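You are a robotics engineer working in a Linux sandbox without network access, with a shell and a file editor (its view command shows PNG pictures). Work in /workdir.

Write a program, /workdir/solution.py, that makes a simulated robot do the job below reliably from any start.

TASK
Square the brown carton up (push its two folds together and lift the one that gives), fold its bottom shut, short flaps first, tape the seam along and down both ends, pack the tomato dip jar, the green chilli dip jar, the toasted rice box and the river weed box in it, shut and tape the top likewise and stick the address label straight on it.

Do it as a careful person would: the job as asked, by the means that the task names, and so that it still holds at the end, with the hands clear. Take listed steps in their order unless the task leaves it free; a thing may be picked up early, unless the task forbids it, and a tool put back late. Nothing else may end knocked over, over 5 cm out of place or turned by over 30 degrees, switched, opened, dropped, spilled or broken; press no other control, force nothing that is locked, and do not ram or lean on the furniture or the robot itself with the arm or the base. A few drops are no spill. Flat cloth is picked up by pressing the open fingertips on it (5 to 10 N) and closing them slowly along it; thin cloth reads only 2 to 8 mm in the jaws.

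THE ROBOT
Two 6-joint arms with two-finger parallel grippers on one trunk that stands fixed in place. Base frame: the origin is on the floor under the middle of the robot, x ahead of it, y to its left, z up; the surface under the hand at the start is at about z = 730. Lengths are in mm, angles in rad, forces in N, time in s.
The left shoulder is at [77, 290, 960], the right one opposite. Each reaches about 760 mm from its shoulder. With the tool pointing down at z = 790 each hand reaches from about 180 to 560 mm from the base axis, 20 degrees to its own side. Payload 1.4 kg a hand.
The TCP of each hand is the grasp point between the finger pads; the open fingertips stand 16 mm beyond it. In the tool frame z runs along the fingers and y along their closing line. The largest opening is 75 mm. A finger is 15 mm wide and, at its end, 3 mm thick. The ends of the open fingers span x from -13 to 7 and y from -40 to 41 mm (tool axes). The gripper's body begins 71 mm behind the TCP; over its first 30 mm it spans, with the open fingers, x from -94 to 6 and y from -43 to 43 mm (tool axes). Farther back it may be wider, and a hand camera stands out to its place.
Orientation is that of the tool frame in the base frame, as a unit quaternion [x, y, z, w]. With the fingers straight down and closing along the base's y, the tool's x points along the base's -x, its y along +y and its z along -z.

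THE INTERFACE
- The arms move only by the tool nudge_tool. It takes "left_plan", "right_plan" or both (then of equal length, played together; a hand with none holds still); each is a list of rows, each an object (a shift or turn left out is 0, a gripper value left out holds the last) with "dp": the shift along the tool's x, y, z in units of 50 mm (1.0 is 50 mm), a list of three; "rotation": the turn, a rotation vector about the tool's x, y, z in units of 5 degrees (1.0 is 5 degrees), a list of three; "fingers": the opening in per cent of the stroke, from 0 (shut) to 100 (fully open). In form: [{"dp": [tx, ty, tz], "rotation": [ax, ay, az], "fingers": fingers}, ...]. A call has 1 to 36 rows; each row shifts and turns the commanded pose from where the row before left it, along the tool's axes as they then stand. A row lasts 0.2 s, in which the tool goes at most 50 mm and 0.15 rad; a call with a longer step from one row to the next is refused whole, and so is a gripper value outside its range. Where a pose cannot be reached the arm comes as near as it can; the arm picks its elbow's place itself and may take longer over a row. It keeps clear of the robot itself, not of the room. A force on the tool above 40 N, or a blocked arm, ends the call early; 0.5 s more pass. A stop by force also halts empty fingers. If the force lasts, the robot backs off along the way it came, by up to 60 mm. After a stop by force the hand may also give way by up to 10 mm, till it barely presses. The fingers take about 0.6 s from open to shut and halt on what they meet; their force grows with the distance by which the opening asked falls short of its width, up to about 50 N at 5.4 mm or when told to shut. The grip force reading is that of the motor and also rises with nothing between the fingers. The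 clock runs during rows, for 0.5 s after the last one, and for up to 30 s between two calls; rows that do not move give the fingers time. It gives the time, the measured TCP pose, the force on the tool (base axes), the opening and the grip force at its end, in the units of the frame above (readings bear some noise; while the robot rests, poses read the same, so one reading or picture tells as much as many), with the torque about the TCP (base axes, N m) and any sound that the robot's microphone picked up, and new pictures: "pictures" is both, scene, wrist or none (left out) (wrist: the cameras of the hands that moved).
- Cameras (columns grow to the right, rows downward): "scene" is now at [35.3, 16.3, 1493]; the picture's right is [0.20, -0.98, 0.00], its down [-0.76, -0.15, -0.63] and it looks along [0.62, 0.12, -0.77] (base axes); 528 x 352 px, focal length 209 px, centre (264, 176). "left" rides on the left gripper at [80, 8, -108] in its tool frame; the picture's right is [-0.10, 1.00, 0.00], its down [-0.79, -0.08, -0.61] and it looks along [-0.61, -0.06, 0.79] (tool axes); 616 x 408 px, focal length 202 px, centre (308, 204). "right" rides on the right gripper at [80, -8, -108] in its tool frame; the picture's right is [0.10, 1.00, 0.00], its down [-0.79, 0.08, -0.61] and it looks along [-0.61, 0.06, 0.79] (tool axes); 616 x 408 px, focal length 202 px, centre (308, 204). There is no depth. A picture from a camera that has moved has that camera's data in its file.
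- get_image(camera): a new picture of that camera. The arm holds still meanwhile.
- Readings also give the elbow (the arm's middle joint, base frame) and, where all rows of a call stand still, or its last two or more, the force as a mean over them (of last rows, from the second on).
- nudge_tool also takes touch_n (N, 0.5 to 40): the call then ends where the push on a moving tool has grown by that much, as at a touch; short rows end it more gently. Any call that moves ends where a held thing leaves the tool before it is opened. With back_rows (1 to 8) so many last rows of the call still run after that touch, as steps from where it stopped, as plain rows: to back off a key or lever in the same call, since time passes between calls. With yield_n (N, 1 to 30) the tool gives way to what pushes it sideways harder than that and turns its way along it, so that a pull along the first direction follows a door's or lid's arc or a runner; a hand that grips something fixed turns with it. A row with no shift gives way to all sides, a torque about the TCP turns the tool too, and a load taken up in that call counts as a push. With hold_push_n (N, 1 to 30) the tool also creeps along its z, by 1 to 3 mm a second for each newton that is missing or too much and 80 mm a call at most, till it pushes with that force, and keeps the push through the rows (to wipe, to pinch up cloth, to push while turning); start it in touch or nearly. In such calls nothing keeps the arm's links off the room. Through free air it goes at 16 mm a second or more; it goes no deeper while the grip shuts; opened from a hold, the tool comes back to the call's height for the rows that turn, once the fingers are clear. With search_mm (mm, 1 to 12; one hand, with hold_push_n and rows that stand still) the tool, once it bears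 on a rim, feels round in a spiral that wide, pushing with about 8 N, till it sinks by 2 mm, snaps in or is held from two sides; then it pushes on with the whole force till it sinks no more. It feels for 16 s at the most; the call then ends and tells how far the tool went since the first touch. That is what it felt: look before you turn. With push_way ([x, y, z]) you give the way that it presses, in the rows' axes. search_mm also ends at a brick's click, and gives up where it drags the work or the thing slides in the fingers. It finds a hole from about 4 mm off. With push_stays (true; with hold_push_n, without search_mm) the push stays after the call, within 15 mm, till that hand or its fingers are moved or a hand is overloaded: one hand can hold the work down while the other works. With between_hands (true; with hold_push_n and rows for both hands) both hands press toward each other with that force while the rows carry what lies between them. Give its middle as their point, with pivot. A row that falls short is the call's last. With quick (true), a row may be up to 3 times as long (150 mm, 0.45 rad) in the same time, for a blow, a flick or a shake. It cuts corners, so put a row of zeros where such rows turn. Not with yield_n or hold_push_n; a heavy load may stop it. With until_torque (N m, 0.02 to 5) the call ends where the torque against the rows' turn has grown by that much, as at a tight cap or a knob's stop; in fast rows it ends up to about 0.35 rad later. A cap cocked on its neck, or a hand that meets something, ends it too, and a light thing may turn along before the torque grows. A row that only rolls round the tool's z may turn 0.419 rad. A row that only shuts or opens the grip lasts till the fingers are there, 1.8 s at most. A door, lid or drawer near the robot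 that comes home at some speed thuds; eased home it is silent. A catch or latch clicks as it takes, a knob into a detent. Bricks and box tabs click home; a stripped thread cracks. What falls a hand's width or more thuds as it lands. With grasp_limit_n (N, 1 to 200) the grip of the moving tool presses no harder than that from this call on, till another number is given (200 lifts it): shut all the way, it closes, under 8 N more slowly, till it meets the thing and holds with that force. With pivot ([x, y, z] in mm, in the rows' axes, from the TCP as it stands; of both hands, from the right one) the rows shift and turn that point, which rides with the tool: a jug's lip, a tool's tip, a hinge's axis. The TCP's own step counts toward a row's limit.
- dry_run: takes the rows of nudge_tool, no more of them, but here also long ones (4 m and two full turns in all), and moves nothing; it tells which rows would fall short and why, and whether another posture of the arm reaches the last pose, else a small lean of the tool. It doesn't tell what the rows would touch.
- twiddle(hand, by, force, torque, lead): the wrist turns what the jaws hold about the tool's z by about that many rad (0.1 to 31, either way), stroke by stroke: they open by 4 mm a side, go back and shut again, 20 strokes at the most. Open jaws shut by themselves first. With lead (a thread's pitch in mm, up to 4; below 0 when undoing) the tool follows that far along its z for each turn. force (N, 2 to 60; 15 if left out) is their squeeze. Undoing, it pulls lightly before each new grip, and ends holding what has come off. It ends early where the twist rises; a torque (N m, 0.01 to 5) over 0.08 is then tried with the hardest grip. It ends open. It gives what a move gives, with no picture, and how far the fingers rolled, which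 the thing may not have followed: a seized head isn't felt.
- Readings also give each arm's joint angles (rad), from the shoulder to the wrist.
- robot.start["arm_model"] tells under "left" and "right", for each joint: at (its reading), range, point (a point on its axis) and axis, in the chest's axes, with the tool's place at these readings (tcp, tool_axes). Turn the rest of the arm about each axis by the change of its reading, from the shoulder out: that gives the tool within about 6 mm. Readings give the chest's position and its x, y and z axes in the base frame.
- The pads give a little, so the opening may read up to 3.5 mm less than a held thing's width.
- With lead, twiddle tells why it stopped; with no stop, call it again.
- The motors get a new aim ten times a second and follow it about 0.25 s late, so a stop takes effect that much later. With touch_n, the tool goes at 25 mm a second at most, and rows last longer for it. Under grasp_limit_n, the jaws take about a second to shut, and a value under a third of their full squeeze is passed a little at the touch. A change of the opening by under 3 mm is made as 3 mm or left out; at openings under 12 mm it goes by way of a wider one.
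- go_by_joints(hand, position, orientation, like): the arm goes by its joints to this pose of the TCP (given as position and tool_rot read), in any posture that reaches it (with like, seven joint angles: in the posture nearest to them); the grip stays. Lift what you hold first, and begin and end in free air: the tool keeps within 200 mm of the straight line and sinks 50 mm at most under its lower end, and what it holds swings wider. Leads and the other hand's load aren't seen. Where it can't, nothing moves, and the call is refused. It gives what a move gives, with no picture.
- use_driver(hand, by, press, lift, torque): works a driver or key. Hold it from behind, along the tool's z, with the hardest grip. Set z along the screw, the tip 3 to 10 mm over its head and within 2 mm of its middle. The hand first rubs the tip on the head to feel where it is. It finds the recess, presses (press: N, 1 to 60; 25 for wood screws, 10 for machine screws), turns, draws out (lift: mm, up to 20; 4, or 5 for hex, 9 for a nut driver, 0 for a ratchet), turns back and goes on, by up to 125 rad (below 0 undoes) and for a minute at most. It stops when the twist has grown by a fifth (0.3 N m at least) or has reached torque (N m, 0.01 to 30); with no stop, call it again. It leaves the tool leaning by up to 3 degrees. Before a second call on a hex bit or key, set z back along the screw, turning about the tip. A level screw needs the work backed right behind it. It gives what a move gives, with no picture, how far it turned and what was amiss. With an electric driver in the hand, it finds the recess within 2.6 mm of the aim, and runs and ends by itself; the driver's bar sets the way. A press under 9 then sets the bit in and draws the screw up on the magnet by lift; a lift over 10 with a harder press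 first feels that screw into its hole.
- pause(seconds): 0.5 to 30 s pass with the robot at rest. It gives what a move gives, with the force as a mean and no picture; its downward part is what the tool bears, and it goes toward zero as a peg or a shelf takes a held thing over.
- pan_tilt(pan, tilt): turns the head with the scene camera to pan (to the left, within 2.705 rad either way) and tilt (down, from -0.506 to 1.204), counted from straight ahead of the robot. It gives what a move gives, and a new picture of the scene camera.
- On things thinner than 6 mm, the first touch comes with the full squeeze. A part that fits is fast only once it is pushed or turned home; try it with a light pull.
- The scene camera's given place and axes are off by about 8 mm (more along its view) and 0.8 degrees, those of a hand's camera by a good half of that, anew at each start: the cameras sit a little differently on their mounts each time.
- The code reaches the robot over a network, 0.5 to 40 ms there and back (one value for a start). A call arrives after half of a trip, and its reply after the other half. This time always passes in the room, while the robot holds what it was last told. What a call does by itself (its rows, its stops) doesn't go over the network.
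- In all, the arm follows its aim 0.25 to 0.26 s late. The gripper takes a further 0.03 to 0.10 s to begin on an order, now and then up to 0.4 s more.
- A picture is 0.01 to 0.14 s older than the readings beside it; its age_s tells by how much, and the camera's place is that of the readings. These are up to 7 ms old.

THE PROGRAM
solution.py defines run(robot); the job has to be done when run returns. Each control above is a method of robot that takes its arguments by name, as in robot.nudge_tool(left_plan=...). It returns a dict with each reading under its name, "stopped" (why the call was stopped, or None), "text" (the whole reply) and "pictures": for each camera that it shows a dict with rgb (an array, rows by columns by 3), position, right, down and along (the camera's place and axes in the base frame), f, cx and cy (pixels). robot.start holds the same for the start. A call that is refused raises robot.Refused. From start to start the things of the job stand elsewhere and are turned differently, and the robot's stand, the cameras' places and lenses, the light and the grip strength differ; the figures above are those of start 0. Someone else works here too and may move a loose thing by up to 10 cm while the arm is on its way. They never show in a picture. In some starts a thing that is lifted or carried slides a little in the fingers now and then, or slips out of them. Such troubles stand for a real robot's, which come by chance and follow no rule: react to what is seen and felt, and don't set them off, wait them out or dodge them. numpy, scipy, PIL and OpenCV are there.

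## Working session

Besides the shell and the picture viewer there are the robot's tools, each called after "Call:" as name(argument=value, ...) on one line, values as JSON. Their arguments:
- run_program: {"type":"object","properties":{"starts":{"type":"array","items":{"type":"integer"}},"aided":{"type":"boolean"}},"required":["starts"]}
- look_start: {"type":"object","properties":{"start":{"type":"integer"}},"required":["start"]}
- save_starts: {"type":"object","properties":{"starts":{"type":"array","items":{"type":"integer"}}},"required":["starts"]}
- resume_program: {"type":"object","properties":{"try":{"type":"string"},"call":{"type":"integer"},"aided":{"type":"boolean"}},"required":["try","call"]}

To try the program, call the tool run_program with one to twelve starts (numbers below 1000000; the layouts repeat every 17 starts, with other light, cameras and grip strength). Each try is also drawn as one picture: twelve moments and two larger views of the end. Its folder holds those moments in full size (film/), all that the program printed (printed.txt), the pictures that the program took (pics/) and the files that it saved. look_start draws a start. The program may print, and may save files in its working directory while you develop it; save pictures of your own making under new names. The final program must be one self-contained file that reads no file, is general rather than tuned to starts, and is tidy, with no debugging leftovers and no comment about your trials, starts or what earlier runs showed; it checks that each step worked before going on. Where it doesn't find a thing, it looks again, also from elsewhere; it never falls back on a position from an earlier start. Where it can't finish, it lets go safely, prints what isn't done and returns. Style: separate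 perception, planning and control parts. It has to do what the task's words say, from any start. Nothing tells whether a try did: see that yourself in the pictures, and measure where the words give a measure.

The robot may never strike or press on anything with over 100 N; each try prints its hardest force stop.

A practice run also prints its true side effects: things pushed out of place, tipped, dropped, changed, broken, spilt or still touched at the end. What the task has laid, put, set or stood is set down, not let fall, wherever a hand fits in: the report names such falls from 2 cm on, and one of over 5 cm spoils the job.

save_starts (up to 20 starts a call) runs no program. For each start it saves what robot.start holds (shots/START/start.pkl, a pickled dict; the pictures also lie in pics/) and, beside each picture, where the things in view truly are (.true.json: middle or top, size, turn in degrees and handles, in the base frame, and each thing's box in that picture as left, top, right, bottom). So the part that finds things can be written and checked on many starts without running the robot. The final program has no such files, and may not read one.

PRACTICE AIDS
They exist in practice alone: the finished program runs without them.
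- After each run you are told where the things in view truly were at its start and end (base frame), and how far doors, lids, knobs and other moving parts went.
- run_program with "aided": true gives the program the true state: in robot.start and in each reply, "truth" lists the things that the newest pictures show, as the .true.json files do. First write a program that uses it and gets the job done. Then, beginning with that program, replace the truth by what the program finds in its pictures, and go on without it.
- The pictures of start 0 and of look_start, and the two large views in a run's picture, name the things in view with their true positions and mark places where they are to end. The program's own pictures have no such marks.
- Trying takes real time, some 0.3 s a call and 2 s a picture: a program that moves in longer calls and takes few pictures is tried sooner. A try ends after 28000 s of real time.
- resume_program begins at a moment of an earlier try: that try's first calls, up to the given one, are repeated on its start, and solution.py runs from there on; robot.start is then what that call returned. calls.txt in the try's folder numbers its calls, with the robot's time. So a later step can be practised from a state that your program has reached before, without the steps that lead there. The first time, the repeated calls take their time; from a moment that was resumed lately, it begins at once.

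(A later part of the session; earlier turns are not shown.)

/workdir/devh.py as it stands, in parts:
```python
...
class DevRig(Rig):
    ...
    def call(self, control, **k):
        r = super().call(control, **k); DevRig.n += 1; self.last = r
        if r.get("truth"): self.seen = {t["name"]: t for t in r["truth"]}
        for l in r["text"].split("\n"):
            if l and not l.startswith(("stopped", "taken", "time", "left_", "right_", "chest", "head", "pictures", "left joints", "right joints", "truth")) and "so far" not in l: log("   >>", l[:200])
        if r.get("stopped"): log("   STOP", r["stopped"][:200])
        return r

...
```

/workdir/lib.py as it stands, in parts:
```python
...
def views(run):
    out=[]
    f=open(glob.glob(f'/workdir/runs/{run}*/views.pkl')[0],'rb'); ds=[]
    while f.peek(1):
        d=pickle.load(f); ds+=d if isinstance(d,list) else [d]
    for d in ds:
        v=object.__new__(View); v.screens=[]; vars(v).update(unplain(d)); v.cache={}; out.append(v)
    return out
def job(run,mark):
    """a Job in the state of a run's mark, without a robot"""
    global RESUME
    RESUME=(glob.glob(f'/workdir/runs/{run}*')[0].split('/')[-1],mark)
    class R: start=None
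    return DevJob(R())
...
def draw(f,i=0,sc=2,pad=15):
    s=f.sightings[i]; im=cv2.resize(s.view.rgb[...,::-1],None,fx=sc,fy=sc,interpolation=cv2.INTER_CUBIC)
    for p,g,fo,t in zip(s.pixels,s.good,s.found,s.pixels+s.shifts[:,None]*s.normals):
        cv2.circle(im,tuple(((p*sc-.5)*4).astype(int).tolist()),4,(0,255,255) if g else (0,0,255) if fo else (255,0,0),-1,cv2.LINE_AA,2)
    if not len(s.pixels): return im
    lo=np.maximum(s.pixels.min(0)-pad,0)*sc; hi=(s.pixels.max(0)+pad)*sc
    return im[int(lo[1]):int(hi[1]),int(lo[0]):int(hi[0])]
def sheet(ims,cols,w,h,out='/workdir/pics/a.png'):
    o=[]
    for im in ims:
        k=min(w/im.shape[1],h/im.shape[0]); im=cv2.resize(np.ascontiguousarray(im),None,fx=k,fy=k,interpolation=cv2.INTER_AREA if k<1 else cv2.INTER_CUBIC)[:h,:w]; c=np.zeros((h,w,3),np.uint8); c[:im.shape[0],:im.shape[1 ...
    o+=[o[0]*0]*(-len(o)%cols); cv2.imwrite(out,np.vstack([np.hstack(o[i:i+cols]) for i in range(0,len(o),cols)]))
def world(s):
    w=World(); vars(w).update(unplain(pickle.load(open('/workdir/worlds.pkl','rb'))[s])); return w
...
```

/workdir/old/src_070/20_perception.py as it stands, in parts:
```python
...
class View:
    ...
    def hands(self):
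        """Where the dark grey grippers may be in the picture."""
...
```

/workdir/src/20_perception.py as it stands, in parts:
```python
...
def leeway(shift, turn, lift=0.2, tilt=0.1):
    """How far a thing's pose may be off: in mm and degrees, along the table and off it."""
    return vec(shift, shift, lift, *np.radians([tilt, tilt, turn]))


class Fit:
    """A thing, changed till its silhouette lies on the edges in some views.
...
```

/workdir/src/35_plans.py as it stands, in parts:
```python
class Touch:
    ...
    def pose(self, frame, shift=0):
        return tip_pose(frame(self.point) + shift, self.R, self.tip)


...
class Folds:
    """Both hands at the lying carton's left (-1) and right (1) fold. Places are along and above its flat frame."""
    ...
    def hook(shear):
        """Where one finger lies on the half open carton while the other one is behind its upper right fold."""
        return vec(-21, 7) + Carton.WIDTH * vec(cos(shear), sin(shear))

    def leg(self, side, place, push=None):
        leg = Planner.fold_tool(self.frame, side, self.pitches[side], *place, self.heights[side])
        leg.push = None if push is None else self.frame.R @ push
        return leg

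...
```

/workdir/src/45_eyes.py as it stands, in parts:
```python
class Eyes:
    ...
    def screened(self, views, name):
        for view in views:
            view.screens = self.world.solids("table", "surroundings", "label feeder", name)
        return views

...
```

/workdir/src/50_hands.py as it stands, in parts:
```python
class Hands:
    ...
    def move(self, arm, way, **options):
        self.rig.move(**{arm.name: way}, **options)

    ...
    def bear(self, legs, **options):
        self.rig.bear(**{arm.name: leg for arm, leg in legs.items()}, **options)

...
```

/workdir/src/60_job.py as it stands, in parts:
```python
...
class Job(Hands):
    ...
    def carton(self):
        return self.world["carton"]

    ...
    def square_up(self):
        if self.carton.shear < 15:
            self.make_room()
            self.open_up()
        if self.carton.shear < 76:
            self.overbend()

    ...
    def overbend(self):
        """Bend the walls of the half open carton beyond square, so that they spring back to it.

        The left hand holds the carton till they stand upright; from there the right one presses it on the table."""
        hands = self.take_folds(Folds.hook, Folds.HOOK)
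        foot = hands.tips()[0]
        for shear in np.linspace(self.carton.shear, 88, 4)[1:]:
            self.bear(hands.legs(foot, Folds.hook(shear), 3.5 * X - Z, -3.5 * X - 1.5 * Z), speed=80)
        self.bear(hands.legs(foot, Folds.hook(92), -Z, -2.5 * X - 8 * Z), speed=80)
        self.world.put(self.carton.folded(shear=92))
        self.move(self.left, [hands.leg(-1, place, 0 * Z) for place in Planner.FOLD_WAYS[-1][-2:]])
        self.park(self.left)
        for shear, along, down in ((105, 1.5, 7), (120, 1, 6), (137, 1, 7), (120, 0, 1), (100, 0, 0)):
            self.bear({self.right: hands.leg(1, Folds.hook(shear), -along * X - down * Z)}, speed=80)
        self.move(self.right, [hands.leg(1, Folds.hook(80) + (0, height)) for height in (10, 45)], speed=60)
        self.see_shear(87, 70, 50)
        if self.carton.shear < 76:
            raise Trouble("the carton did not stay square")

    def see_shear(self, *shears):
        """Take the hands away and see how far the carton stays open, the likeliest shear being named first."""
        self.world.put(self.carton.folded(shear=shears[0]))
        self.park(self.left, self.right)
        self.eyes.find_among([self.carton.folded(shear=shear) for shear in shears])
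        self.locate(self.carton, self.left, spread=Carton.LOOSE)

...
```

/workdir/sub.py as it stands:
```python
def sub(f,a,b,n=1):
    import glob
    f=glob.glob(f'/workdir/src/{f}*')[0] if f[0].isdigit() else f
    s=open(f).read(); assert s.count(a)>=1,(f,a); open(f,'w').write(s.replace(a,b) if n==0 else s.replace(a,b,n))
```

```bash
cd /workdir && cat > /tmp/e.py <<'EOF'
from sub import sub
sub('60', '''        for shear, along, down in ((105, 1.5, 7), (120, 1, 6), (137, 1, 7), (120, 0, 1), (100, 0, 0)):
            self.bear({self.right: hands.leg(1, Folds.hook(shear), -along * X - down * Z)}, speed=80)
        self.move(self.right, [hands.leg(1, Folds.hook(80) + (0, height)) for height in (10, 45)], speed=60)
        self.see_shear(87, 70, 50)
''', '''        for shear in (105, 120, 133):
            self.bear({self.right: hands.leg(1, Folds.hook(shear), -X - 7 * Z)}, speed=80)
        self.rig.call("pause", seconds=4)
        self.bear({self.right: hands.leg(1, Folds.hook(125) + (0, 3), 0 * Z)}, speed=80)
        self.move(self.right, [hands.leg(1, Folds.hook(shear) + (0, 140 - shear)) for shear in (115, 90)], speed=60)
        self.see_shear(90, 70, 50)
''')
sub('60', '''        if self.carton.shear < 76:
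            self.overbend()''', '''        if self.carton.shear < 80:
            self.overbend()''')
sub('60', '''        if self.carton.shear < 76:
            raise''', '''        if self.carton.shear < 80:
            raise''')
EOF
python /tmp/e.py
awk -F'[][]' '$2>=57 && $2<=73' runs/117_start10/log.txt | cut -c1-190;  awk -F'[][]' '$2>=150 && $2<=172' runs/117_start10/log.txt | cut -c1-190; echo; awk -F'[][]' '$2>=57 && $2<=79' runs/117_start6/log.txt | cut -c1-190
```

```text
[57] find [] carton [ 425. -117.  811.] yaw -83 Y[99. 12. -0.] sh 2  | moved [ 2. -0. -0.] | TRUE None
[57] plan fold_pitches 0.0s None
[57] plan squaring_place 1.5s <[ 455. -160.  730.] x[ 24. -97.   0.] z[  0.   0. 100.]> 1.0
[58] plan move_away 0.6s Hold(left <[ 0.  0. 62.] x[-87. -50.   0.] z[   0.    0. -100.]> 75) <[298. 119. 730.] x[ 97. -25.   0.] z[ -0.  -0. 100.]>
[59]      R [ 134. -566.  983.] lag[-2.  1.  2.] w0.0
[60]      L [316.  81. 846.] lag[ 1. -1.  0.] w75.1
[62] find ['left'] tomato [316.  78. 730.] yaw -14 | moved [-1. -2.  0.] | TRUE [([320.0, 80.0, 763.0], -3.0, 0)]
[63]      L [317.  78. 847.] lag[-1. -0. -1.] w75.1
[64]      L [317.  76. 847.] lag[-1.  1. -1.] w75.1
[65]      L [315.  77. 845.] lag[1. 0. 1.] w75.1
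[66]      L [315.  78. 845.] lag[ 1. -1.  1.] w75.1
[67]      L [315.  77. 798.] lag[ 1.  1. -2.] w75.1
[68]      L [316.  78. 795.] lag[ 1. -0.  1.] w75.1
[69]      L [316.  78. 775.] lag[ 0. -1.  1.] w75.1
[70]      L [316.  80. 774.] lag[ 1. -2.  2.] w0.0
[71]      L [316.  80. 773.] lag[ 1. -3.  3.] w74.7
[72]      L [314.  81. 842.] lag[ 2. -3.  4.] w74.7
[72] !! square Trouble('the grip missed the tomato dip jar') square_up:2746 make_room:2722 clear:2661 <genexpr>:2661 carry:2704 fetch:2699 pick:2562
[73]      L [314.  80. 842.] lag[-0.  1.  0.] w74.7 R [ 135. -566.  983.] lag[-1. -0.  0.] w0.0
[150]      R [ 500. -361.  748.] lag[ 2. -1.  3.] w21.1
[151]      R [ 503. -361.  752.] lag[-1. -1. -1.] w21.1
[152]      L [406.  29. 730.] lag[ 2. -2. -2.] p[ 0.  0. -2.] F[-3.  2.  5.] w0.0 R [ 507. -363.  734.] lag[-4.  1. -4.] p[ 0.  0. -2.] F[-2. -1.  3.] w21.1
[153]      L [411.  14. 730.] lag[0. 0. 0.] p[ 0. -1. -2.] F[-1.  1.  0.] w0.0 R [ 503. -347.  734.] lag[-3. -2. -1.] p[-0.  1. -2.] F[ 2. -1.  1.] w21.1
[154]      L [410.  13. 729.] lag[1. 1. 0.] p[ 1. -3. -1.] F[-2.  3.  0.] w0.0 R [ 502. -348.  734.] lag[-2. -1. -0.] p[-1.  3. -0.] F[ 5. -4. -0.] w20.7
[155]      L [409.  15. 729.] lag[ 2. -1.  1.] p[ 2. -7. -1.] F[-2.  5. -0.] w0.0 R [ 502. -348.  740.] lag[-2. -0.  0.] p[-2.  7. -0.] F[-2. -4.  1.] w20.4
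[156]      L [408.  17. 728.] lag[ 3. -3.  2.] p[  2. -10.  -1.] F[-4. 10.  1.] w0.0 J0.15@3 R [ 501. -349.  742.] lag[-2.  2.  5.] p[-2. 10. -1.] F[ 2. -9.  0.] w20.0 J0.14@4
[157]      L [407.  18. 727.] lag[ 4. -4.  2.] p[  3. -11.  -1.] F[-4. 12.  0.] w0.0 J0.18@3 R [ 501. -349.  745.] lag[-2.  2.  3.] p[-3. 11. -1.] F[  7. -12.  -1.] w20.0 J0.17@4
[158]      L [407.  18. 727.] lag[ 4. -4.  3.] p[  3. -13.  -1.] F[-4. 12.  0.] w0.0 J0.18@3 R [ 502. -350.  746.] lag[-3.  3.  2.] p[-3. 13. -1.] F[  6. -14.  -0.] w20.0 J0.19@4
[159]      L [407.  18. 727.] lag[ 4. -4.  3.] p[  4. -15.  -1.] F[-3. 13.  0.] w0.0 J0.18@3 R [ 501. -350.  748.] lag[-2.  3.  2.] p[-4. 15. -1.] F[  2. -14.   1.] w19.6 J0.22@4
[160]      L [407.  18. 727.] lag[ 4. -4.  3.] p[  3. -14.  -1.] F[-4. 12.  1.] w0.0 J0.18@3 R [ 499. -349.  752.] lag[-1.  4.  5.] p[-3. 14. -1.] F[  3. -14.  -0.] w20.0 J0.20@4
[161]      L [407.  18. 727.] lag[ 4. -4.  3.] p[  3. -13.  -1.] F[-4. 12.  0.] w0.0 J0.18@3 R [ 499. -347.  759.] lag[-1.  3.  5.] p[-3. 13. -1.] F[  4. -12.   1.] w20.0 J0.19@4
[162]      L [407.  18. 727.] lag[ 4. -4.  3.] p[  3. -11.  -1.] F[-4. 11. -0.] w0.0 J0.18@3 R [ 497. -341.  780.] lag[-0.  3.  5.] p[-3. 11. -2.] F[  1. -12.   2.] w20.0 J0.17@4
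[163]      L [409.  17. 727.] lag[ 2. -3.  3.] p[  3. -10.  -1.] F[-3. 10.  1.] w0.0 J0.16@3 R [ 495. -330.  804.] lag[-1.  1. -1.] p[-3. 10. -2.] F[  4. -11.   4.] w20.4 J0.15@4
[164]      L [410.  16. 728.] lag[ 1. -2.  2.] p[ 2. -9. -1.] F[-2.  7. -1.] w0.0 J0.14@3 R [ 491. -311.  830.] lag[-0. -3. -5.] p[-2.  9. -3.] F[ 5. -9.  4.] w20.4 J0.13@4
[165]      L [411.  14. 729.] lag[ 0. -0.  1.] p[ 2. -6. -1.] F[-0.  5. -1.] w0.0 R [ 483. -278.  856.] lag[ 1. -8. -4.] p[-2.  6. -2.] F[ 5. -5.  4.] w20.7
[166]      L [416.  11. 731.] lag[-5.  3. -1.] p[ 1. -5. -1.] F[-1.  3. -1.] w0.0 R [ 473. -238.  874.] lag[  3. -14.  -5.] p[-1.  5. -1.] F[ 5. -3.  3.] w20.7
[167]      L [416.  11. 730.] lag[-5.  3. -0.] p[ 1. -3. -1.] F[-2.  3. -1.] w0.0 R [ 464. -204.  883.] lag[  2. -12.  -5.] p[-1.  3.  0.] F[ 2. -2.  1.] w20.7
[168]      L [416.  11. 730.] lag[-5.  3. -0.] p[ 0. -1. -1.] F[-1.  1.  2.] w0.0 R [ 479. -257.  868.] lag[ 0. -7. -4.] p[-0.  1. -0.] F[-3. -1.  0.] w20.7
[169]      L [417.  12. 730.] lag[-5.  2.  0.] p[ 0.  0. -1.] F[1. 1. 0.] w0.0 R [ 490. -304.  838.] lag[-1. -2. -3.] w21.1
[170]      L [416.  12. 730.] lag[-5.  2.  0.] p[ 0.  0. -1.] F[ 0. -1.  0.] w0.0 R [ 498. -327.  810.] lag[-3. -2. -7.] w21.1
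[170] !! square Trouble('the right hand cannot reach a place') square_up:2747 open_up:2784 move_all:2454 move:2188 <genexpr>:2188 rows_needed:2218 joints_along:2212
[171]      L [416.  12. 730.] lag[ 0.  1. -0.] w0.0 R [ 499. -327.  811.] lag[-0. -0. -1.] w21.1
[172]      R [ 499. -326.  811.] lag[-1. -1. -1.] w21.1

[57] plan move_away 0.5s Hold(left <[ 0.  0. 62.] x[71. 71.  0.] z[   0.    0. -100.]> 75) <[445.  46. 730.] x[100.  -1.  -0.] z[  0.   0. 100.]>
[58]      R [ 131. -565.  984.] lag[ 1. -0.  1.] w0.0
[59]      L [413.  21. 847.] lag[ 2.  1. -1.] w74.2
[61] find ['left'] None | moved None | TRUE [([419.0, 20.0, 763.0], 50.0, 0)]
[62]      L [236. 433. 985.] lag[-1. -1.  0.] w74.2
[63] find [] tomato [414.  22. 730.] yaw -1 | moved [-1.  1. -0.] | TRUE [([419.0, 20.0, 763.0], 50.0, 0)]
[63] plan move_away 0.5s Hold(left <[ 0.  0. 62.] x[71. 71.  0.] z[   0.    0. -100.]> 75) <[445.  46. 730.] x[100.  -1.  -0.] z[  0.   0. 100.]>
[64]      L [412.  21. 846.] lag[2. 0. 0.] w74.2
[66] find ['left'] None | moved None | TRUE [([419.0, 20.0, 763.0], 50.0, 0)]
[67]      L [236. 433. 985.] lag[-1. -1. -0.] w74.2
[68] find [] tomato [414.  22. 730.] yaw -1 | moved [-0. -0. -0.] | TRUE [([419.0, 20.0, 763.0], 50.0, 0)]
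[68] plan move_away 0.5s Hold(left <[ 0.  0. 62.] x[71. 71.  0.] z[   0.    0. -100.]> 75) <[445.  46. 730.] x[100.  -2.   0.] z[ -0.   0. 100.]>
[69]      L [414.  21. 848.] lag[ 0.  0. -2.] w74.2
[71] find ['left'] None | moved None | TRUE [([419.0, 20.0, 763.0], 50.0, 0)]
[72]      L [236. 432. 985.] lag[-1. -1. -0.] w74.2
[73] find [] tomato [414.  22. 730.] yaw -1 | moved [ 0. -0. -0.] | TRUE [([419.0, 20.0, 763.0], 50.0, 0)]
[73] plan move_away 0.5s Hold(left <[ 0.  0. 62.] x[71. 71.  0.] z[   0.    0. -100.]> 75) <[445.  46. 730.] x[100.  -2.   0.] z[ -0.   0. 100.]>
[74]      L [414.  22. 847.] lag[ 0. -0. -1.] w74.2
[76] find ['left'] None | moved None | TRUE [([419.0, 20.0, 763.0], 50.0, 0)]
[77]      L [237. 432. 985.] lag[-2. -0. -0.] w74.2
[78] find [] tomato [414.  22. 730.] yaw -1 | moved [-0.  0. -0.] | TRUE [([419.0, 20.0, 763.0], 50.0, 0)]
[78] !! square Trouble('the tomato dip jar does not stay in its place') square_up:2746 make_room:2720 clear:2661 <genexpr>:2661 carry:2704 fetch:2698 approach:2529
[79]      L [238. 432. 986.] lag[-0.  0. -1.] w74.2 R [ 133. -565.  985.] lag[-1. -0.  0.] w0.0
```

```bash
cd /workdir && awk -F'[][]' '$2>=73 && $2<=100' runs/117_start10/log.txt | grep find | cut -c1-190; cat lib.py | head -70; sed -n '/^class Fit/,/^def search/p' src/20_perception.py
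```

```text
[81] find [] carton [ 423. -116.  811.] yaw -83 Y[99. 12. -0.] sh 1 Fb=5 Rb=-3 Rt=6 | moved [-0.  0.  0.] | TRUE None
[84] find ['left'] tomato [303.  14. 730.] yaw -14 | moved [-0. -3. -0.] | TRUE [([307.0, 17.0, 763.0], -4.0, 0)]
[99] find ['left'] tomato [299. 121. 730.] yaw -13 | moved [1. 2. 0.] | TRUE [([304.0, 123.0, 763.0], -4.0, 0)]
import glob,pickle,sys,time,json,warnings
warnings.filterwarnings('ignore')
exec(''.join(open(f).read() for f in sorted(glob.glob('/workdir/src/*.py')))+open('/workdir/devh.py').read())
def views(run):
    out=[]
    f=open(glob.glob(f'/workdir/runs/{run}*/views.pkl')[0],'rb'); ds=[]
    while f.peek(1):
        d=pickle.load(f); ds+=d if isinstance(d,list) else [d]
    for d in ds:
        v=object.__new__(View); v.screens=[]; vars(v).update(unplain(d)); v.cache={}; out.append(v)
    return out
def job(run,mark):
    """a Job in the state of a run's mark, without a robot"""
    global RESUME
    RESUME=(glob.glob(f'/workdir/runs/{run}*')[0].split('/')[-1],mark)
    class R: start=None
    return DevJob(R())
def rect(v,F,xr,yr,z=0,sc=3,g=20):
    """picture of view v on plane z of frame F; x right, y up"""
    xs=np.arange(xr[0],xr[1],1/sc); ys=np.arange(yr[1],yr[0],-1/sc)
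    P=np.stack([*np.meshgrid(xs,ys),np.full((len(ys),len(xs)),z)],-1)
    uv=(v.project(F(P))[0]-.5).astype(np.float32)
    im=cv2.remap(np.ascontiguousarray(v.rgb[...,::-1]),uv[...,0],uv[...,1],cv2.INTER_CUBIC)
    if not g: return im
    ov=im.copy()
    for x in range(int(np.ceil(xr[0]/g))*g,int(xr[1]),g):
        u=int((x-xr[0])*sc); cv2.line(ov,(u,0),(u,im.shape[0]),(0,255,255),1); cv2.putText(im,str(x),(u+1,10),0,.35,(255,0,0))
    for y in range(int(np.ceil(yr[0]/g))*g,int(yr[1]),g):
        u=int((yr[1]-y)*sc); cv2.line(ov,(0,u),(im.shape[1],u),(0,255,255),1); cv2.putText(im,str(y),(0,u-1),0,.35,(255,0,0))
    return cv2.addWeighted(ov,.25,im,.75,0)
def draw(f,i=0,sc=2,pad=15):
    s=f.sightings[i]; im=cv2.resize(s.view.rgb[...,::-1],None,fx=sc,fy=sc,interpolation=cv2.INTER_CUBIC)
    for p,g,fo,t in zip(s.pixels,s.good,s.found,s.pixels+s.shifts[:,None]*s.normals):
        cv2.circle(im,tuple(((p*sc-.5)*4).astype(int).tolist()),4,(0,255,255) if g else (0,0,255) if fo else (255,0,0),-1,cv2.LINE_AA,2)
    if not len(s.pixels): return im
    lo=np.maximum(s.pixels.min(0)-pad,0)*sc; hi=(s.pixels.max(0)+pad)*sc
    return im[int(lo[1]):int(hi[1]),int(lo[0]):int(hi[0])]
def sheet(ims,cols,w,h,out='/workdir/pics/a.png'):
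    o=[]
    for im in ims:
        k=min(w/im.shape[1],h/im.shape[0]); im=cv2.resize(np.ascontiguousarray(im),None,fx=k,fy=k,interpolation=cv2.INTER_AREA if k<1 else cv2.INTER_CUBIC)[:h,:w]; c=np.zeros((h,w,3),np.uint8); c[:im.shape[0],:im.shape[1]]=im; o.append(c)
    o+=[o[0]*0]*(-len(o)%cols); cv2.imwrite(out,np.vstack([np.hstack(o[i:i+cols]) for i in range(0,len(o),cols)]))
def world(s):
    w=World(); vars(w).update(unplain(pickle.load(open('/workdir/worlds.pkl','rb'))[s])); return w
def planner(s):
    st=pickle.load(open(f'/workdir/shots/{s}/start.pkl','rb')); L,R=Arm('left',st),Arm('right',st); ARMS.update(left=L,right=R)
    for a in (L,R): a.q_goal=a.model.inverse(Planner.PARKS[a.name])[0]
    return LabellingPlanner(world(s),L,R)
def topmap(w,extra=(),title='',k=.3,pts=()):
    def px(p): return np.stack([(380-p[...,1])*k,(860-p[...,0])*k],-1).astype(np.int32)
    im=np.full((int(760*k),int(1060*k),3),255,np.uint8)
    def poly(P,col,t=1): cv2.polylines(im,[cv2.convexHull(px(P))],True,col,t,cv2.LINE_AA)
    cv2.fillConvexPoly(im,cv2.convexHull(px(w.table.pose(np.c_[Solid.CORNERS[:,:2]*w.table.half,np.zeros(8)]))),(215,240,215))
    f,sp=w.table.leaflet; cv2.line(im,*[tuple(px(f((0,y,0))).tolist()) for y in(-sp/2,sp/2)],(0,0,0),2)
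    for so in extra: poly(so.vertices(),(230,170,170))
    for n,t in w.things.items():
        if n in('table','surroundings'): continue
        col=(0,0,255) if 'tomato' in n else (0,160,0) if 'chilli' in n else (0,190,220) if 'rice' in n else (160,160,0) if 'weed' in n else (30,90,160) if n=='carton' else (100,100,100)
        for so in t.solids(): poly(so.vertices(),col,2 if t.name in [g.name for g in GOODS] else 1)
    for p in pts: cv2.circle(im,tuple(px(p).tolist()),1,(255,0,255),-1)
    for y in(300,-300): cv2.circle(im,tuple(px(vec(110,y)).tolist()),4,(0,0,0),-1)
    cv2.putText(im,str(title),(5,18),0,.6,(0,0,0),2); cv2.rectangle(im,(0,0),(im.shape[1]-1,im.shape[0]-1),(0,0,0)); return im
def fk(s,mark='fail'):
    """planner in the state of a fake run's mark"""
    P=planner(s); vars(P.world).update(unplain(pickle.load(open(f'/tmp/fk/snaps{s}.pkl','rb'))[mark]['world'])); return P
class Fit:
    """A thing, changed till its silhouette lies on the edges in some views.

    The spread tells how far each of its values may be off, and the reach how far (mm)
    edges are sought at first. Each view's camera may give a little, too."""
    VIEW_SPREAD = leeway(1.0, 0.2, 1.0, 0.2)

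    def __init__(self, views, thing, spread, reach, view_spread=VIEW_SPREAD):
        count = len(spread)
        prior = np.diag(1 / np.concatenate([spread, *[view_spread] * len(views)]) ** 2)
        x = np.zeros(len(prior))
        for reach in [*np.geomspace(reach, 4, 2 + int(3 * np.log(reach / 4))), 4]:
            bodies = thing.changed(x[:count]).bodies()
            motions = derivative(lambda change: np.vstack(thing.changed(change).bodies()), x[:count])
            self.sightings, J = [], []
            for i, view in enumerate(views):
                own = slice(count + 6 * i, count + 6 * i + 6)
                sighting = Sighting(view, twisted(view.pose, x[own]), bodies, thing.paints, reach)
                rows = np.zeros((len(sighting.points), len(x)))
                rows[:, :count] = (sighting.blend @ motions * sighting.gradients(
                    sighting.pose, sighting.points)).sum(-1).T
                rows[:, own] = sighting.by_camera(sighting.pose, sighting.points)
                self.sightings.append(sighting)
                J.append(rows)
            x, errors, self.information = self.solve(x, np.vstack(J), prior, reach)
        self.change, self.cameras = x[:count], x[count:].reshape(-1, 6)
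        self.thing = thing.changed(self.change)
        for sighting, own in zip(self.sightings, np.split(errors, np.cumsum([len(rows) for rows in J]))):
            sighting.good = sighting.found & (np.abs(own) < 1 + 1.2 * sighting.scale)
        self.count = sum(sighting.good.sum() for sighting in self.sightings)
        self.quality = self.count / (len(errors) + 3)

    def solve(self, x, J, prior, reach):
        shifts, found, scale = (np.concatenate([getattr(sighting, name) for sighting in self.sightings])
                                for name in ("shifts", "found", "scale"))
        width = 0.4 + scale * reach / 6
        step = np.zeros(len(x))
        for loose in (4, 2, 1, 1):
            weights = found / (1 + ((J @ step - shifts) / (loose * width)) ** 2) ** 1.5 / (2 * width ** 2)
            information = J.T @ (J * weights[:, None]) + prior
            step = np.linalg.solve(information, J.T @ (weights * shifts) - prior @ x)
        return x + step, J @ step - shifts, information

    def doubt(self):
        """How far each value may still be off."""
        return np.sqrt(np.diag(np.linalg.inv(self.information)))[:len(self.change)]


def shut_fingertip(view, guess):
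    """The pixel of the shut fingers' tip, or None."""
    left, top = guess.astype(int) - (22, 22)
    patch = view.rgb[top:top + 56, left:left + 45].astype(np.float32).max(2)
    finger = np.percentile(patch[-6:], 15)
    ground = np.median(patch[:12])
    if ground < finger + 50 or np.percentile(patch[:8], 2) < (ground + finger) / 2:
        return None
    cover = np.clip((ground - patch) / (ground - finger), 0, 1)
    labels = cv2.connectedComponents((cover > 0.5).astype(np.uint8))[1]
    blob = labels == labels[-1, np.argmax(cv2.blur(cover, (9, 1))[-1])]
    row = np.argmax(blob.any(1))
    if not 6 < row < 42 or blob[row + 8].sum() > 16:
        return None
    columns = np.nonzero(blob[row + 1:row + 7])[1]
    column = int(round(columns.mean()))
    return vec(left + columns.mean() + 0.5, top + row + 2 - cover[row - 2:row + 2, column].sum())


class Calibration:
    """Fits both arms' errors and all cameras' mounts to views of things on the table."""
    SCENE_SPREAD = leeway(6, 0.8, 14, 0.8)
    SEEN_TIP = vec(5.0, 0, 16)
    HOME = vec(0, 0.45, 1.45, 1.25, 1.57, 0)
    PARTS = {"left": slice(0, 15), "right": slice(15, 30), "scene": slice(30, 36)}

    def __init__(self, models):
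        self.models, self.scene = models, np.zeros(6)

    def camera(self, view, values=None):
        if view.name == "scene":
            values = self.scene if values is None else values
            return view.given * Pose(values[:3], exp_rot(values[3:]))
        model = self.models[view.name]
        return model.camera(view.q, model.calibration if values is None else values)

    def place(self, view):
        """Give a view its calibrated pose; a hand in its own picture moves with it."""
        pose = self.camera(view)
        if view.name != "scene":
            view.blockers[:, :3] = (pose * view.pose.inverse())(view.blockers[:, :3])
        view.pose = pose

    def fit(self, views, things, doubt):
        """Calibrate cameras that may be off by doubt (mm) and put the things right.

        Returns the views that were of use."""
        matches = []
        for view in views:
            fits = [Fit([view], thing, leeway(min(doubt, 4), 1), 2.5 * doubt + 4, leeway(doubt, doubt / 4, doubt, doubt / 4))
                    for thing in things]
            found = [(k, fit.sightings[0], fit.thing.pose.local(fit.sightings[0].points))
                     for k, fit in enumerate(fits) if fit.count > 12 and fit.quality > 0.6]
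            matches += [(view, found)] * bool(found)
        tips = {hand: [shut_fingertip(view, view.project(self.SEEN_TIP, model.given_mount)[0])
                       for view in views if view.name == hand and view.opening < 1]
                for hand, model in self.models.items()}
        x = np.concatenate([*[model.calibration for model in self.models.values()], self.scene])
        for _ in range(4):
            step = self.step(x, [thing.pose for thing in things], matches, tips)
            x -= step[:36]
            for thing, (dx, dy, turn) in zip(things, step[36:].reshape(-1, 3)):
                thing.pose = twisted(thing.pose, -vec(dx, dy, 0, 0, 0, turn))
        for hand, model in self.models.items():
            model.calibration = x[self.PARTS[hand]].copy()
        self.scene = x[self.PARTS["scene"]].copy()
        for view in views:
            self.place(view)
        return [view for view, _ in matches]

    def step(self, x, poses, matches, tips):
        spread = np.concatenate([ArmModel.SPREAD, ArmModel.SPREAD, self.SCENE_SPREAD])
        H = np.diag(1 / np.concatenate([spread, [100, 100, 0.5] * len(poses)]) ** 2)
        g = np.concatenate([x / spread ** 2, np.zeros(3 * len(poses))])
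        for view, found in matches:
            part, rows = self.PARTS[view.name], []
            pose = self.camera(view, x[part])
            by_values = derivative(lambda values: twist(pose, self.camera(view, values)), x[part]).T
            for k, sighting, local in found:
                points = poses[k](local)
                errors = ((view.project(points, pose)[0] - sighting.pixels) * sighting.normals).sum(1) - sighting.shifts
                gradients, by_camera = sighting.gradients(pose, points), sighting.by_camera(pose, points)
                J = np.zeros((len(points), len(g)))
                J[:, part] = by_camera @ by_values
                J[:, 36 + 3 * k:39 + 3 * k] = np.column_stack([gradients[:, :2], cross(points - poses[k].p, gradients)[:, 2]])
                rows.append((np.column_stack([by_camera * Fit.VIEW_SPREAD, errors, J])
                             / (0.7 + sighting.scale[:, None]))[sighting.good])
            noise, errors, J = np.split(np.vstack(rows), [6, 7], 1)
            both = np.hstack([errors, J])
            both = both.T @ (both - noise @ np.linalg.solve(noise.T @ noise + np.eye(6), noise.T @ both))
            both /= 1 + max(0, both[0, 0] / len(errors) - 0.3)
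            H += both[1:, 1:]
            g += both[1:, 0]
        for hand, model in self.models.items():
            part = self.PARTS[hand]
            found = [tip for tip in tips[hand] if tip is not None]
            view = next((view for view, _ in matches if view.name == hand), None)

            def extra(values):
                shift = model.chain.forward(self.HOME + values[:6]).p - model.chain.forward(self.HOME).p
                errors = (shift + values[6:9]) / 5
                if view is None or len(found) < 2:
                    return errors
                pixel = view.project(self.SEEN_TIP, model.mount(values))[0]
                return np.concatenate([errors, (pixel - np.median(found, 0)) / 0.7])
            J = derivative(extra, x[part]).T
            H[part, part] += J.T @ J
            g[part] += J.T @ extra(x[part])
        return np.linalg.solve(H, g)
```

```bash
cd /workdir && cat > /tmp/s.py <<'EOF'
from lib import *
V=views('117_start6'); j=job('117_start6','survey')
vs=[v for v in V if v.n in (60,61)]
t=j.world['tomato dip jar']; ims=[]
for v in vs:
    f=Fit(j.eyes.screened([v],t.name),t,leeway(10,6),20); print(v.name,f.quality,f.count,len(f.sightings[0].pixels),f.thing.pose.p)
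    ims.append(draw(f,0,4,30))
ims.append(vs[0].rgb[...,::-1])
V=views('117_start1'); j=job('117_start1','square')
ims+= [v.rgb[...,::-1] for v in V if v.n in (238,239,241)]
sheet(ims,3,480,340)
EOF
python - < /tmp/s.py; sed -n '/^class Sighting/,/^class Fit/p' src/20_perception.py
```

```text
left 0.5161290322580645 16 28 [412.4  17.2 730. ]
scene 0.0 0 0 [414.8  21.2 730. ]
class Sighting:
    """The outer silhouette of some convex bodies in one view, and the edges found near it."""

    def __init__(self, view, pose, bodies, paints, reach):
        self.view, self.pose = view, pose
        self.trace(bodies)
        self.pixels, depth = view.project(self.points, pose)
        self.scale = view.f / np.maximum(depth, 25)
        self.shifts, self.found = np.zeros(len(depth)), np.zeros(len(depth), bool)
        self.good = self.found
        if len(depth):
            self.seek(paints, np.clip(reach * np.median(self.scale), 2, 45))

    def trace(self, bodies):
        """Set points along the silhouette; each is a blend of two of the bodies' vertices."""
        vertices = np.vstack(bodies)
        pixels, depth = self.view.project(vertices, self.pose)
        ends, owners = [], []
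        for k, first in enumerate(np.cumsum([0] + [len(body) for body in bodies[:-1]])):
            hull = first + cv2.convexHull(np.float32(pixels[first:first + len(bodies[k])]), returnPoints=False)[:, 0]
            ends += zip(hull, np.roll(hull, -1))
            owners += [k] * len(hull)
        (a, b), owners = np.array(ends).T, np.array(owners)
        length = norm(pixels[b] - pixels[a]) + 1e-9
        normals = (pixels[b] - pixels[a])[:, ::-1] * (1, -1) / length[:, None]
        step = 2.5 if self.view.name == "scene" else 5.0
        counts = np.minimum(length / step + 0.75, 60).astype(int) * (np.minimum(depth[a], depth[b]) > 8)
        edge = np.repeat(np.arange(len(a)), counts)
        part = (np.arange(len(edge)) - np.repeat(np.cumsum(counts) - counts, counts) + 0.5) / counts[edge]
        blend = np.eye(len(vertices))[a[edge]] * (1 - part[:, None]) + np.eye(len(vertices))[b[edge]] * part[:, None]
        points = blend @ vertices
        outside = self.view.project(points, self.pose)[0] + 2.5 * normals[edge]
        beyond = outside @ normals.T - (pixels[a] * normals).sum(1)
        covered = (np.maximum.reduceat(beyond, np.unique(owners, return_index=True)[1], 1) < 1).any(1)
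        keep = ~covered & self.view.sees(points)
        self.blend, self.points, self.normals = blend[keep], points[keep], normals[edge][keep]

    def seek(self, paints, reach):
        """Find across the silhouette where the paint ends, then the exact place of that edge."""
        offsets = np.arange(-round(reach) - 2, round(reach) + 2.1, 0.5)
        line = self.pixels[:, None] + offsets[:, None] * self.normals[:, None]
        profile = self.view.sample(self.view.likeness(*paints), line)
        steps = np.nan_to_num(profile[:, :-8] + profile[:, 2:-6] - profile[:, 6:-2] - profile[:, 8:]) / 2
        best = np.argmax(steps - 0.2 * np.abs(offsets[4:-4]) / reach, 1)
        rows, window = np.arange(len(best))[:, None], best[:, None] + np.arange(9)
        colours = np.stack([self.view.sample(channel, line[rows, window], 0)
                            for channel in np.moveaxis(self.view.colours(), -1, 0)], -1)
        contrast = colours[:, :1] - colours[:, -1:]
        cover = ((colours - colours[:, -1:]) * contrast).sum(-1) / ((contrast ** 2).sum(-1) + 1e-3)
        self.shifts = offsets[best] + 0.5 * (np.clip(cover, -0.2, 1.2).sum(1) - 0.5)
        self.found = steps[rows[:, 0], best] > 0.4

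    def gradients(self, pose, points):
        """How each point's picture moves outward as the point moves in the room."""
        local = pose.local(points)
        depth = np.maximum(local[:, 2:], 8)
        along = -(self.normals * local[:, :2]).sum(1, keepdims=True) / depth
        return np.hstack([self.normals, along]) * self.view.f / depth @ pose.R.T

    def by_camera(self, pose, points):
        """The same for the camera's shift and turn, both in base axes."""
        gradients = self.gradients(pose, points)
        return np.hstack([-gradients, -cross(points - pose.p, gradients)])


def leeway(shift, turn, lift=0.2, tilt=0.1):
    """How far a thing's pose may be off: in mm and degrees, along the table and off it."""
    return vec(shift, shift, lift, *np.radians([tilt, tilt, turn]))


class Fit:
```

View /workdir/pics/a.png

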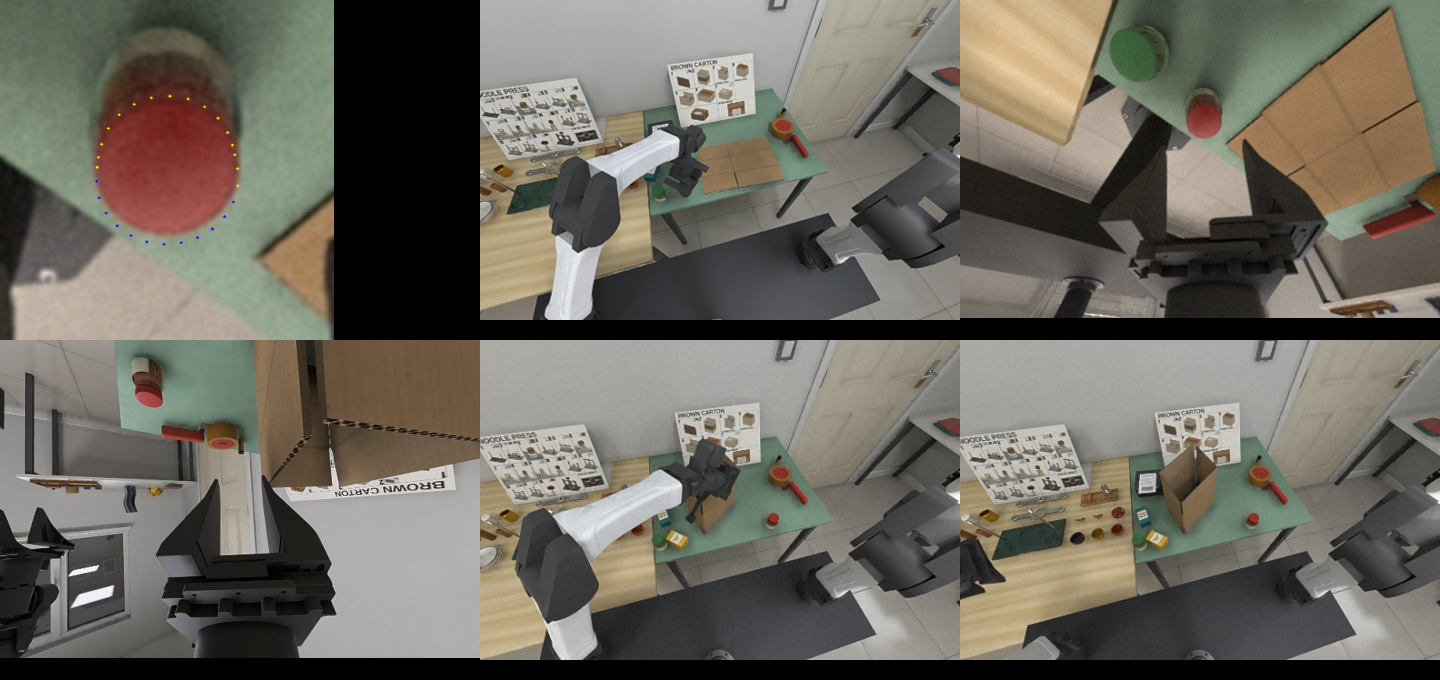

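```bash
cd /workdir && sed -n '/^def search/,/^def [a-z]*(/p' src/25_finding.py | head -70; awk -F'[][]' '$2>=176 && $2<=196' runs/117_start14/log.txt | cut -c1-190;  awk -F'[][]' '$2>=236 && $2<=262' runs/117_start3/log.txt | cut -c1-190
```

```text
def search(view, thing, allowed, turns=None):
    """Seek a thing anywhere on the table, resting as it did. Returns the best fit, or None."""
    bodies = thing.bodies()
    anchor = (np.vstack(bodies) if isinstance(thing, Carton) else bodies[0]).mean(0)
    area = cv2.contourArea(cv2.convexHull(np.float32(np.vstack(bodies)[:, :2])))
    labels, places, guesses = np.zeros(view.rgb.shape[:2], np.int32), [], []
    for outline in patches(view, thing.paints[0], 1 + int(thing.PRINT * view.f / (view.pose.p[2] - anchor[2] + 60))):
        moments = cv2.moments(outline)
        if moments["m00"] > 10:
            place = view.at_height(vec(moments["m10"], moments["m01"]) / moments["m00"] + 0.5, anchor[2])
            if 0.12 < moments["m00"] * (norm(place - view.pose.p) / view.f) ** 2 / area < 8 and allowed(place):
                places.append(place)
                cv2.fillConvexPoly(labels, outline, len(places))
    sizes = np.bincount(labels.ravel())
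    for place in places:
        for turn in thing.turns if turns is None else turns:
            mask = silhouette(view, [(body - anchor) @ rz(turn).T + place for body in bodies])
            touched = np.unique(labels[mask])
            overlap = (mask & (labels > 0)).sum() / (mask.sum() + sizes[touched[touched > 0]].sum() + 1)
            guesses.append((overlap, thing.pose.turned(rz(turn), anchor).moved(place - anchor)))
    guesses.sort(key=lambda guess: -guess[0])
    fits = [Fit([view], thing.at(pose), leeway(15, 12), 30 if area > 2e4 else 14)
            for overlap, pose in guesses[:4] if overlap > max(0.15, 0.7 * guesses[0][0])]
    fits = [fit for fit in fits if fit.quality > 0.45 and fit.count > 7 and allowed(fit.thing.pose.p)]
    return max(fits, key=lambda fit: fit.quality, default=None)


def right_way_round(view, carton):
    """The flat carton, turned so that the slits between its flaps lie where they are seen."""
    def darkness(guess):
        x, y = np.meshgrid(np.arange(33, 58, 2.0), [-110, -95, -80, -65, 65, 80, 95, 110])
        points = guess.pose(np.stack([x, y, 0 * x + 10 - Carton.HALF[2]], -1))
        level = view.sample(view.colours()[..., 0], view.project(points)[0])
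        return np.nanmedian(1 - level.min(1) / level.max(1))
    other = carton.at(carton.pose.turned(rz(180), carton.pose((Carton.WIDTH / 2, 0, 0))))
    return max((carton, other), key=darkness)


class World:
    """What is known of the room: the table, the things by their names, and the goods on the carton's floor."""
    TOP = Thing("table", [block((100, 1600), (-1200, 1200), (-200, 0))])

    def __init__(self):
        self.table, self.things, self.packed = None, {"table": self.TOP}, []

    def __getitem__(self, name):
        return self.things[name]

    def put(self, thing):
        self.things[thing.name] = thing
        return thing

    def pack(self, good):
        del self.things[good.name]
        self.packed.append(good.at(self["carton"].floor().inverse() * good.pose))

    def set_table(self, table):
        self.table = table
        self.put(Thing("surroundings", table.solids()).at(Pose()))

    def solids(self, *without):
        return [solid for name, thing in self.things.items() if name not in without for solid in thing.solids()]

    def goods(self):
        """The goods that are still on the table."""
        return [self.things[good.name] for good in GOODS if good.name in self.things]
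[176] find ['left', 'right'] carton [497. -40. 810.] yaw -95 Y[100.  -8.  -0.] sh 2  | moved [-2.  0. -0.] | TRUE carton [500. -39. 809.] yaw -94 Y[100.  -8.   0.] sh 2 
[177]      L [505.  81. 751.] lag[-2. -1. -3.] w0.0 R [ 472. -320.  754.] lag[-1.  2. -2.] w19.3
[178]      L [504.  79. 749.] lag[-1.  0. -2.] w0.0 R [ 470. -317.  752.] lag[ 0. -0. -0.] w19.3
[179]      L [502.  79. 746.] lag[1. 0. 1.] w0.0
[180]      L [504.  81. 747.] lag[-1. -1.  0.] w0.0
[181]      L [501.  83. 730.] lag[ 2. -3. -1.] p[ 0.  0. -2.] F[-3.  1.  4.] w0.0 R [ 470. -318.  735.] lag[ 0.  0. -5.] p[ 0.  0. -2.] F[-2. -1.  5.] w19.2
[182]      L [499.  66. 730.] lag[ 3.  1. -0.] p[-0. -1. -2.] F[-1.  2.  3.] w0.0 R [ 473. -304.  735.] lag[-1. -1. -0.] p[ 0.  1. -2.] F[ 1. -1.  2.] w16.4
[183]      L [498.  67. 729.] lag[ 3. -1.  1.] p[-0. -3. -1.] F[2. 3. 2.] w0.0 R [ 472. -304.  734.] lag[-0. -0.  1.] p[ 0.  3. -0.] F[ 2. -4.  1.] w16.2
[184]      L [499.  69. 729.] lag[ 3. -3.  1.] p[-1. -7. -1.] F[-1.  8.  3.] w0.0 R [ 470. -305.  734.] lag[2. 2. 7.] p[ 1.  7. -0.] F[-0. -7.  0.] w18.2
[185]      L [499.  70. 729.] lag[ 2. -4.  1.] p[ -1. -10.  -1.] F[ 1. 11.  1.] w0.0 J0.14@4 R [ 468. -306.  739.] lag[4. 3. 9.] p[ 1. 10. -1.] F[ -1. -10.   0.] w17.9 J0.16@4
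[186]      L [499.  71. 728.] lag[ 3. -5.  2.] p[ -1. -11.  -1.] F[ 1. 12.  2.] w0.0 J0.16@4 R [ 468. -306.  741.] lag[4. 4. 8.] p[ 1. 11. -1.] F[ -4. -12.   1.] w17.8 J0.18@4
[187]      L [500.  72. 728.] lag[ 2. -6.  2.] p[ -1. -13.  -1.] F[ 2. 14.  1.] w0.0 J0.18@4 R [ 468. -307.  741.] lag[4. 5. 9.] p[ 1. 13. -1.] F[ -0. -15.   1.] w17.6 J0.21@4
[188]      L [500.  72. 728.] lag[ 2. -6.  2.] p[ -1. -13.  -1.] F[-0. 15.  2.] w0.0 J0.18@4 R [ 468. -306.  756.] lag[ 4.  7. 10.] p[ 1. 13. -1.] F[ -1. -14.   1.] w17.6 J0.21@4
[189]      L [500.  71. 729.] lag[ 2. -5.  2.] p[ -1. -12.  -1.] F[ 1. 13.  2.] w0.0 J0.16@4 R [ 468. -304.  774.] lag[ 5. 11. 12.] p[ 1. 12. -2.] F[ -3. -12.   2.] w17.8 J0.20@4
[190]      L [499.  70. 729.] lag[ 2. -4.  2.] p[ -1. -10.  -1.] F[-2. 11.  3.] w0.0 J0.13@4 R [ 472. -301.  792.] lag[ 1. 17. 12.] p[ 1. 10. -2.] F[ -2. -13.   1.] w17.8 J0.19@4
[191]      L [499.  69. 729.] lag[ 3. -3.  2.] p[-1. -9. -1.] F[1. 8. 2.] w0.0 J0.12@4 R [ 476. -289.  814.] lag[-1. 20. 12.] p[ 1.  9. -3.] F[ 0. -8.  0.] w18.2 J0.18@4
[192]      L [499.  68. 729.] lag[ 3. -2.  1.] p[-0. -6. -1.] F[1. 6. 1.] w0.0 R [ 476. -278.  815.] lag[-2.  1.  0.] p[ 0.  6. -2.] F[-0. -6.  3.] w18.3 J0.12@4
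[193]      L [499.  67. 729.] lag[ 3. -1.  1.] p[-0. -4. -1.] F[-0.  6.  3.] w0.0 R [ 473. -284.  804.] lag[0. 0. 1.] p[ 0.  4. -1.] F[-1. -4.  1.] w18.5
[194]      L [499.  67. 730.] lag[ 3. -1.  0.] p[-0. -3. -1.] F[1. 6. 3.] w0.0 R [ 471. -299.  768.] lag[1. 1. 0.] p[ 0.  3. -0.] F[-3. -4.  1.] w18.6
[195]      L [499.  66. 730.] lag[ 3. -0.  0.] p[-0. -1. -1.] F[-1.  2.  1.] w0.0 R [ 471. -305.  738.] lag[ 1.  1. -0.] p[ 0.  1. -0.] F[ 2. -2. -1.] w18.8
[195] !! square Trouble('the fold did not give') square_up:2747 open_up:2783
[196]      L [499.  67. 730.] lag[ 0. -1. -0.] w0.0 R [ 471. -305.  737.] lag[0. 0. 0.] w18.8
[236] find ['left'] carton [423. -53. 811.] yaw -89 Y[100.   2.   1.] sh 81 Rt=6 Bb=-3 | moved [-2.  4. -3.] | TRUE None
[236] == square
[236] plan upend 0.2s back Hold(left <[ 0. 53.  0.] x[-87. -50.   0.] z[ 50. -87.   0.]> 70) -35.0 <[445. -70. 854.] x[ 91. -42.   0.] z[42. 91.  0.]>
[237]      L [295. -60. 910.] lag[-2.  1. -3.] w70.1
[239] find ['left'] carton [430. -55. 811.] yaw -89 Y[100.   2.   0.] sh 81 Rt=4 | moved [ 7. -2.  0.] | TRUE carton [430. -55. 808.] yaw -89 Y[100.   2.  -0.] sh 81 
[240]      L [301. -61. 906.] lag[ 0. -2.  0.] w70.1
[241]      L [302. -63. 907.] lag[-1.  0. -1.] w70.1
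[242]      L [301. -64. 905.] lag[0. 1. 1.] w70.1
[243]      L [339. -89. 879.] lag[ 2. -1. -1.] w70.1
[244]      L [348. -87. 906.] lag[ 2. -2. 10.] w30.2
[245]      L [353. -92. 920.] lag[-2.  3. -4.] w2.7
[246]      L [ 514.  -11. 1016.] lag[ -9.  -5. -50.] w2.7
[247]      L [ 530.  -32. 1010.] lag[-24.  16. -69.] w2.7
[248]      L [ 534.  -36. 1014.] lag[-28.  21. -73.] w2.7 J0.17@3
[249]    STOP stopped in row 1 (left hand): the arm was blocked; the commanded pose is now the measured one
[249]      L [ 536.  -35. 1003.] lag[0. 0. 0.] w2.5
[249] !! up1 Trouble('a move ended early: stopped in row 1 (left hand): the arm was blocked; the commanded pose is now the measured one') set_up:2825 upend:2844 stand:2876 settle:2281 move:2
[250]      L [529. -30. 993.] lag[ 7. -6.  9.] w2.5 R [ 133. -565.  984.] lag[-1.  0. -0.] w48.3
[251]      L [527. -30. 992.] lag[ 8. -5. 11.] w23.5
[252]      R [ 133. -565.  984.] lag[-1.  0. -0.] w48.3
[253]      L [ 508.  -18. 1020.] lag[ 4. -5. 12.] w23.5
[254]      L [223. 434. 995.] lag[ 12.  -2. -10.] w23.5
[256]      R [ 133. -565.  984.] lag[-1.  0.  0.] w48.3
[257]      L [234. 433. 986.] lag[ 1. -1. -1.] w23.5
[260] plan move_away 0.3s Hold(right <[ 0.  0. 62.] x[-97. -26.   0.] z[   0.    0. -100.]> 75) <[ 385. -247.  730.] x[100.   2.   0.] z[ -0.   0. 100.]>
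[261]      R [ 415. -517.  847.] lag[ 0. -0. -1.] w75.0
[262] find ['right'] tomato [ 415. -516.  730.] yaw 1 | moved [-1.  1.  0.] | TRUE [([416.0, -515.0, 763.0], -154.0, 0)]
```

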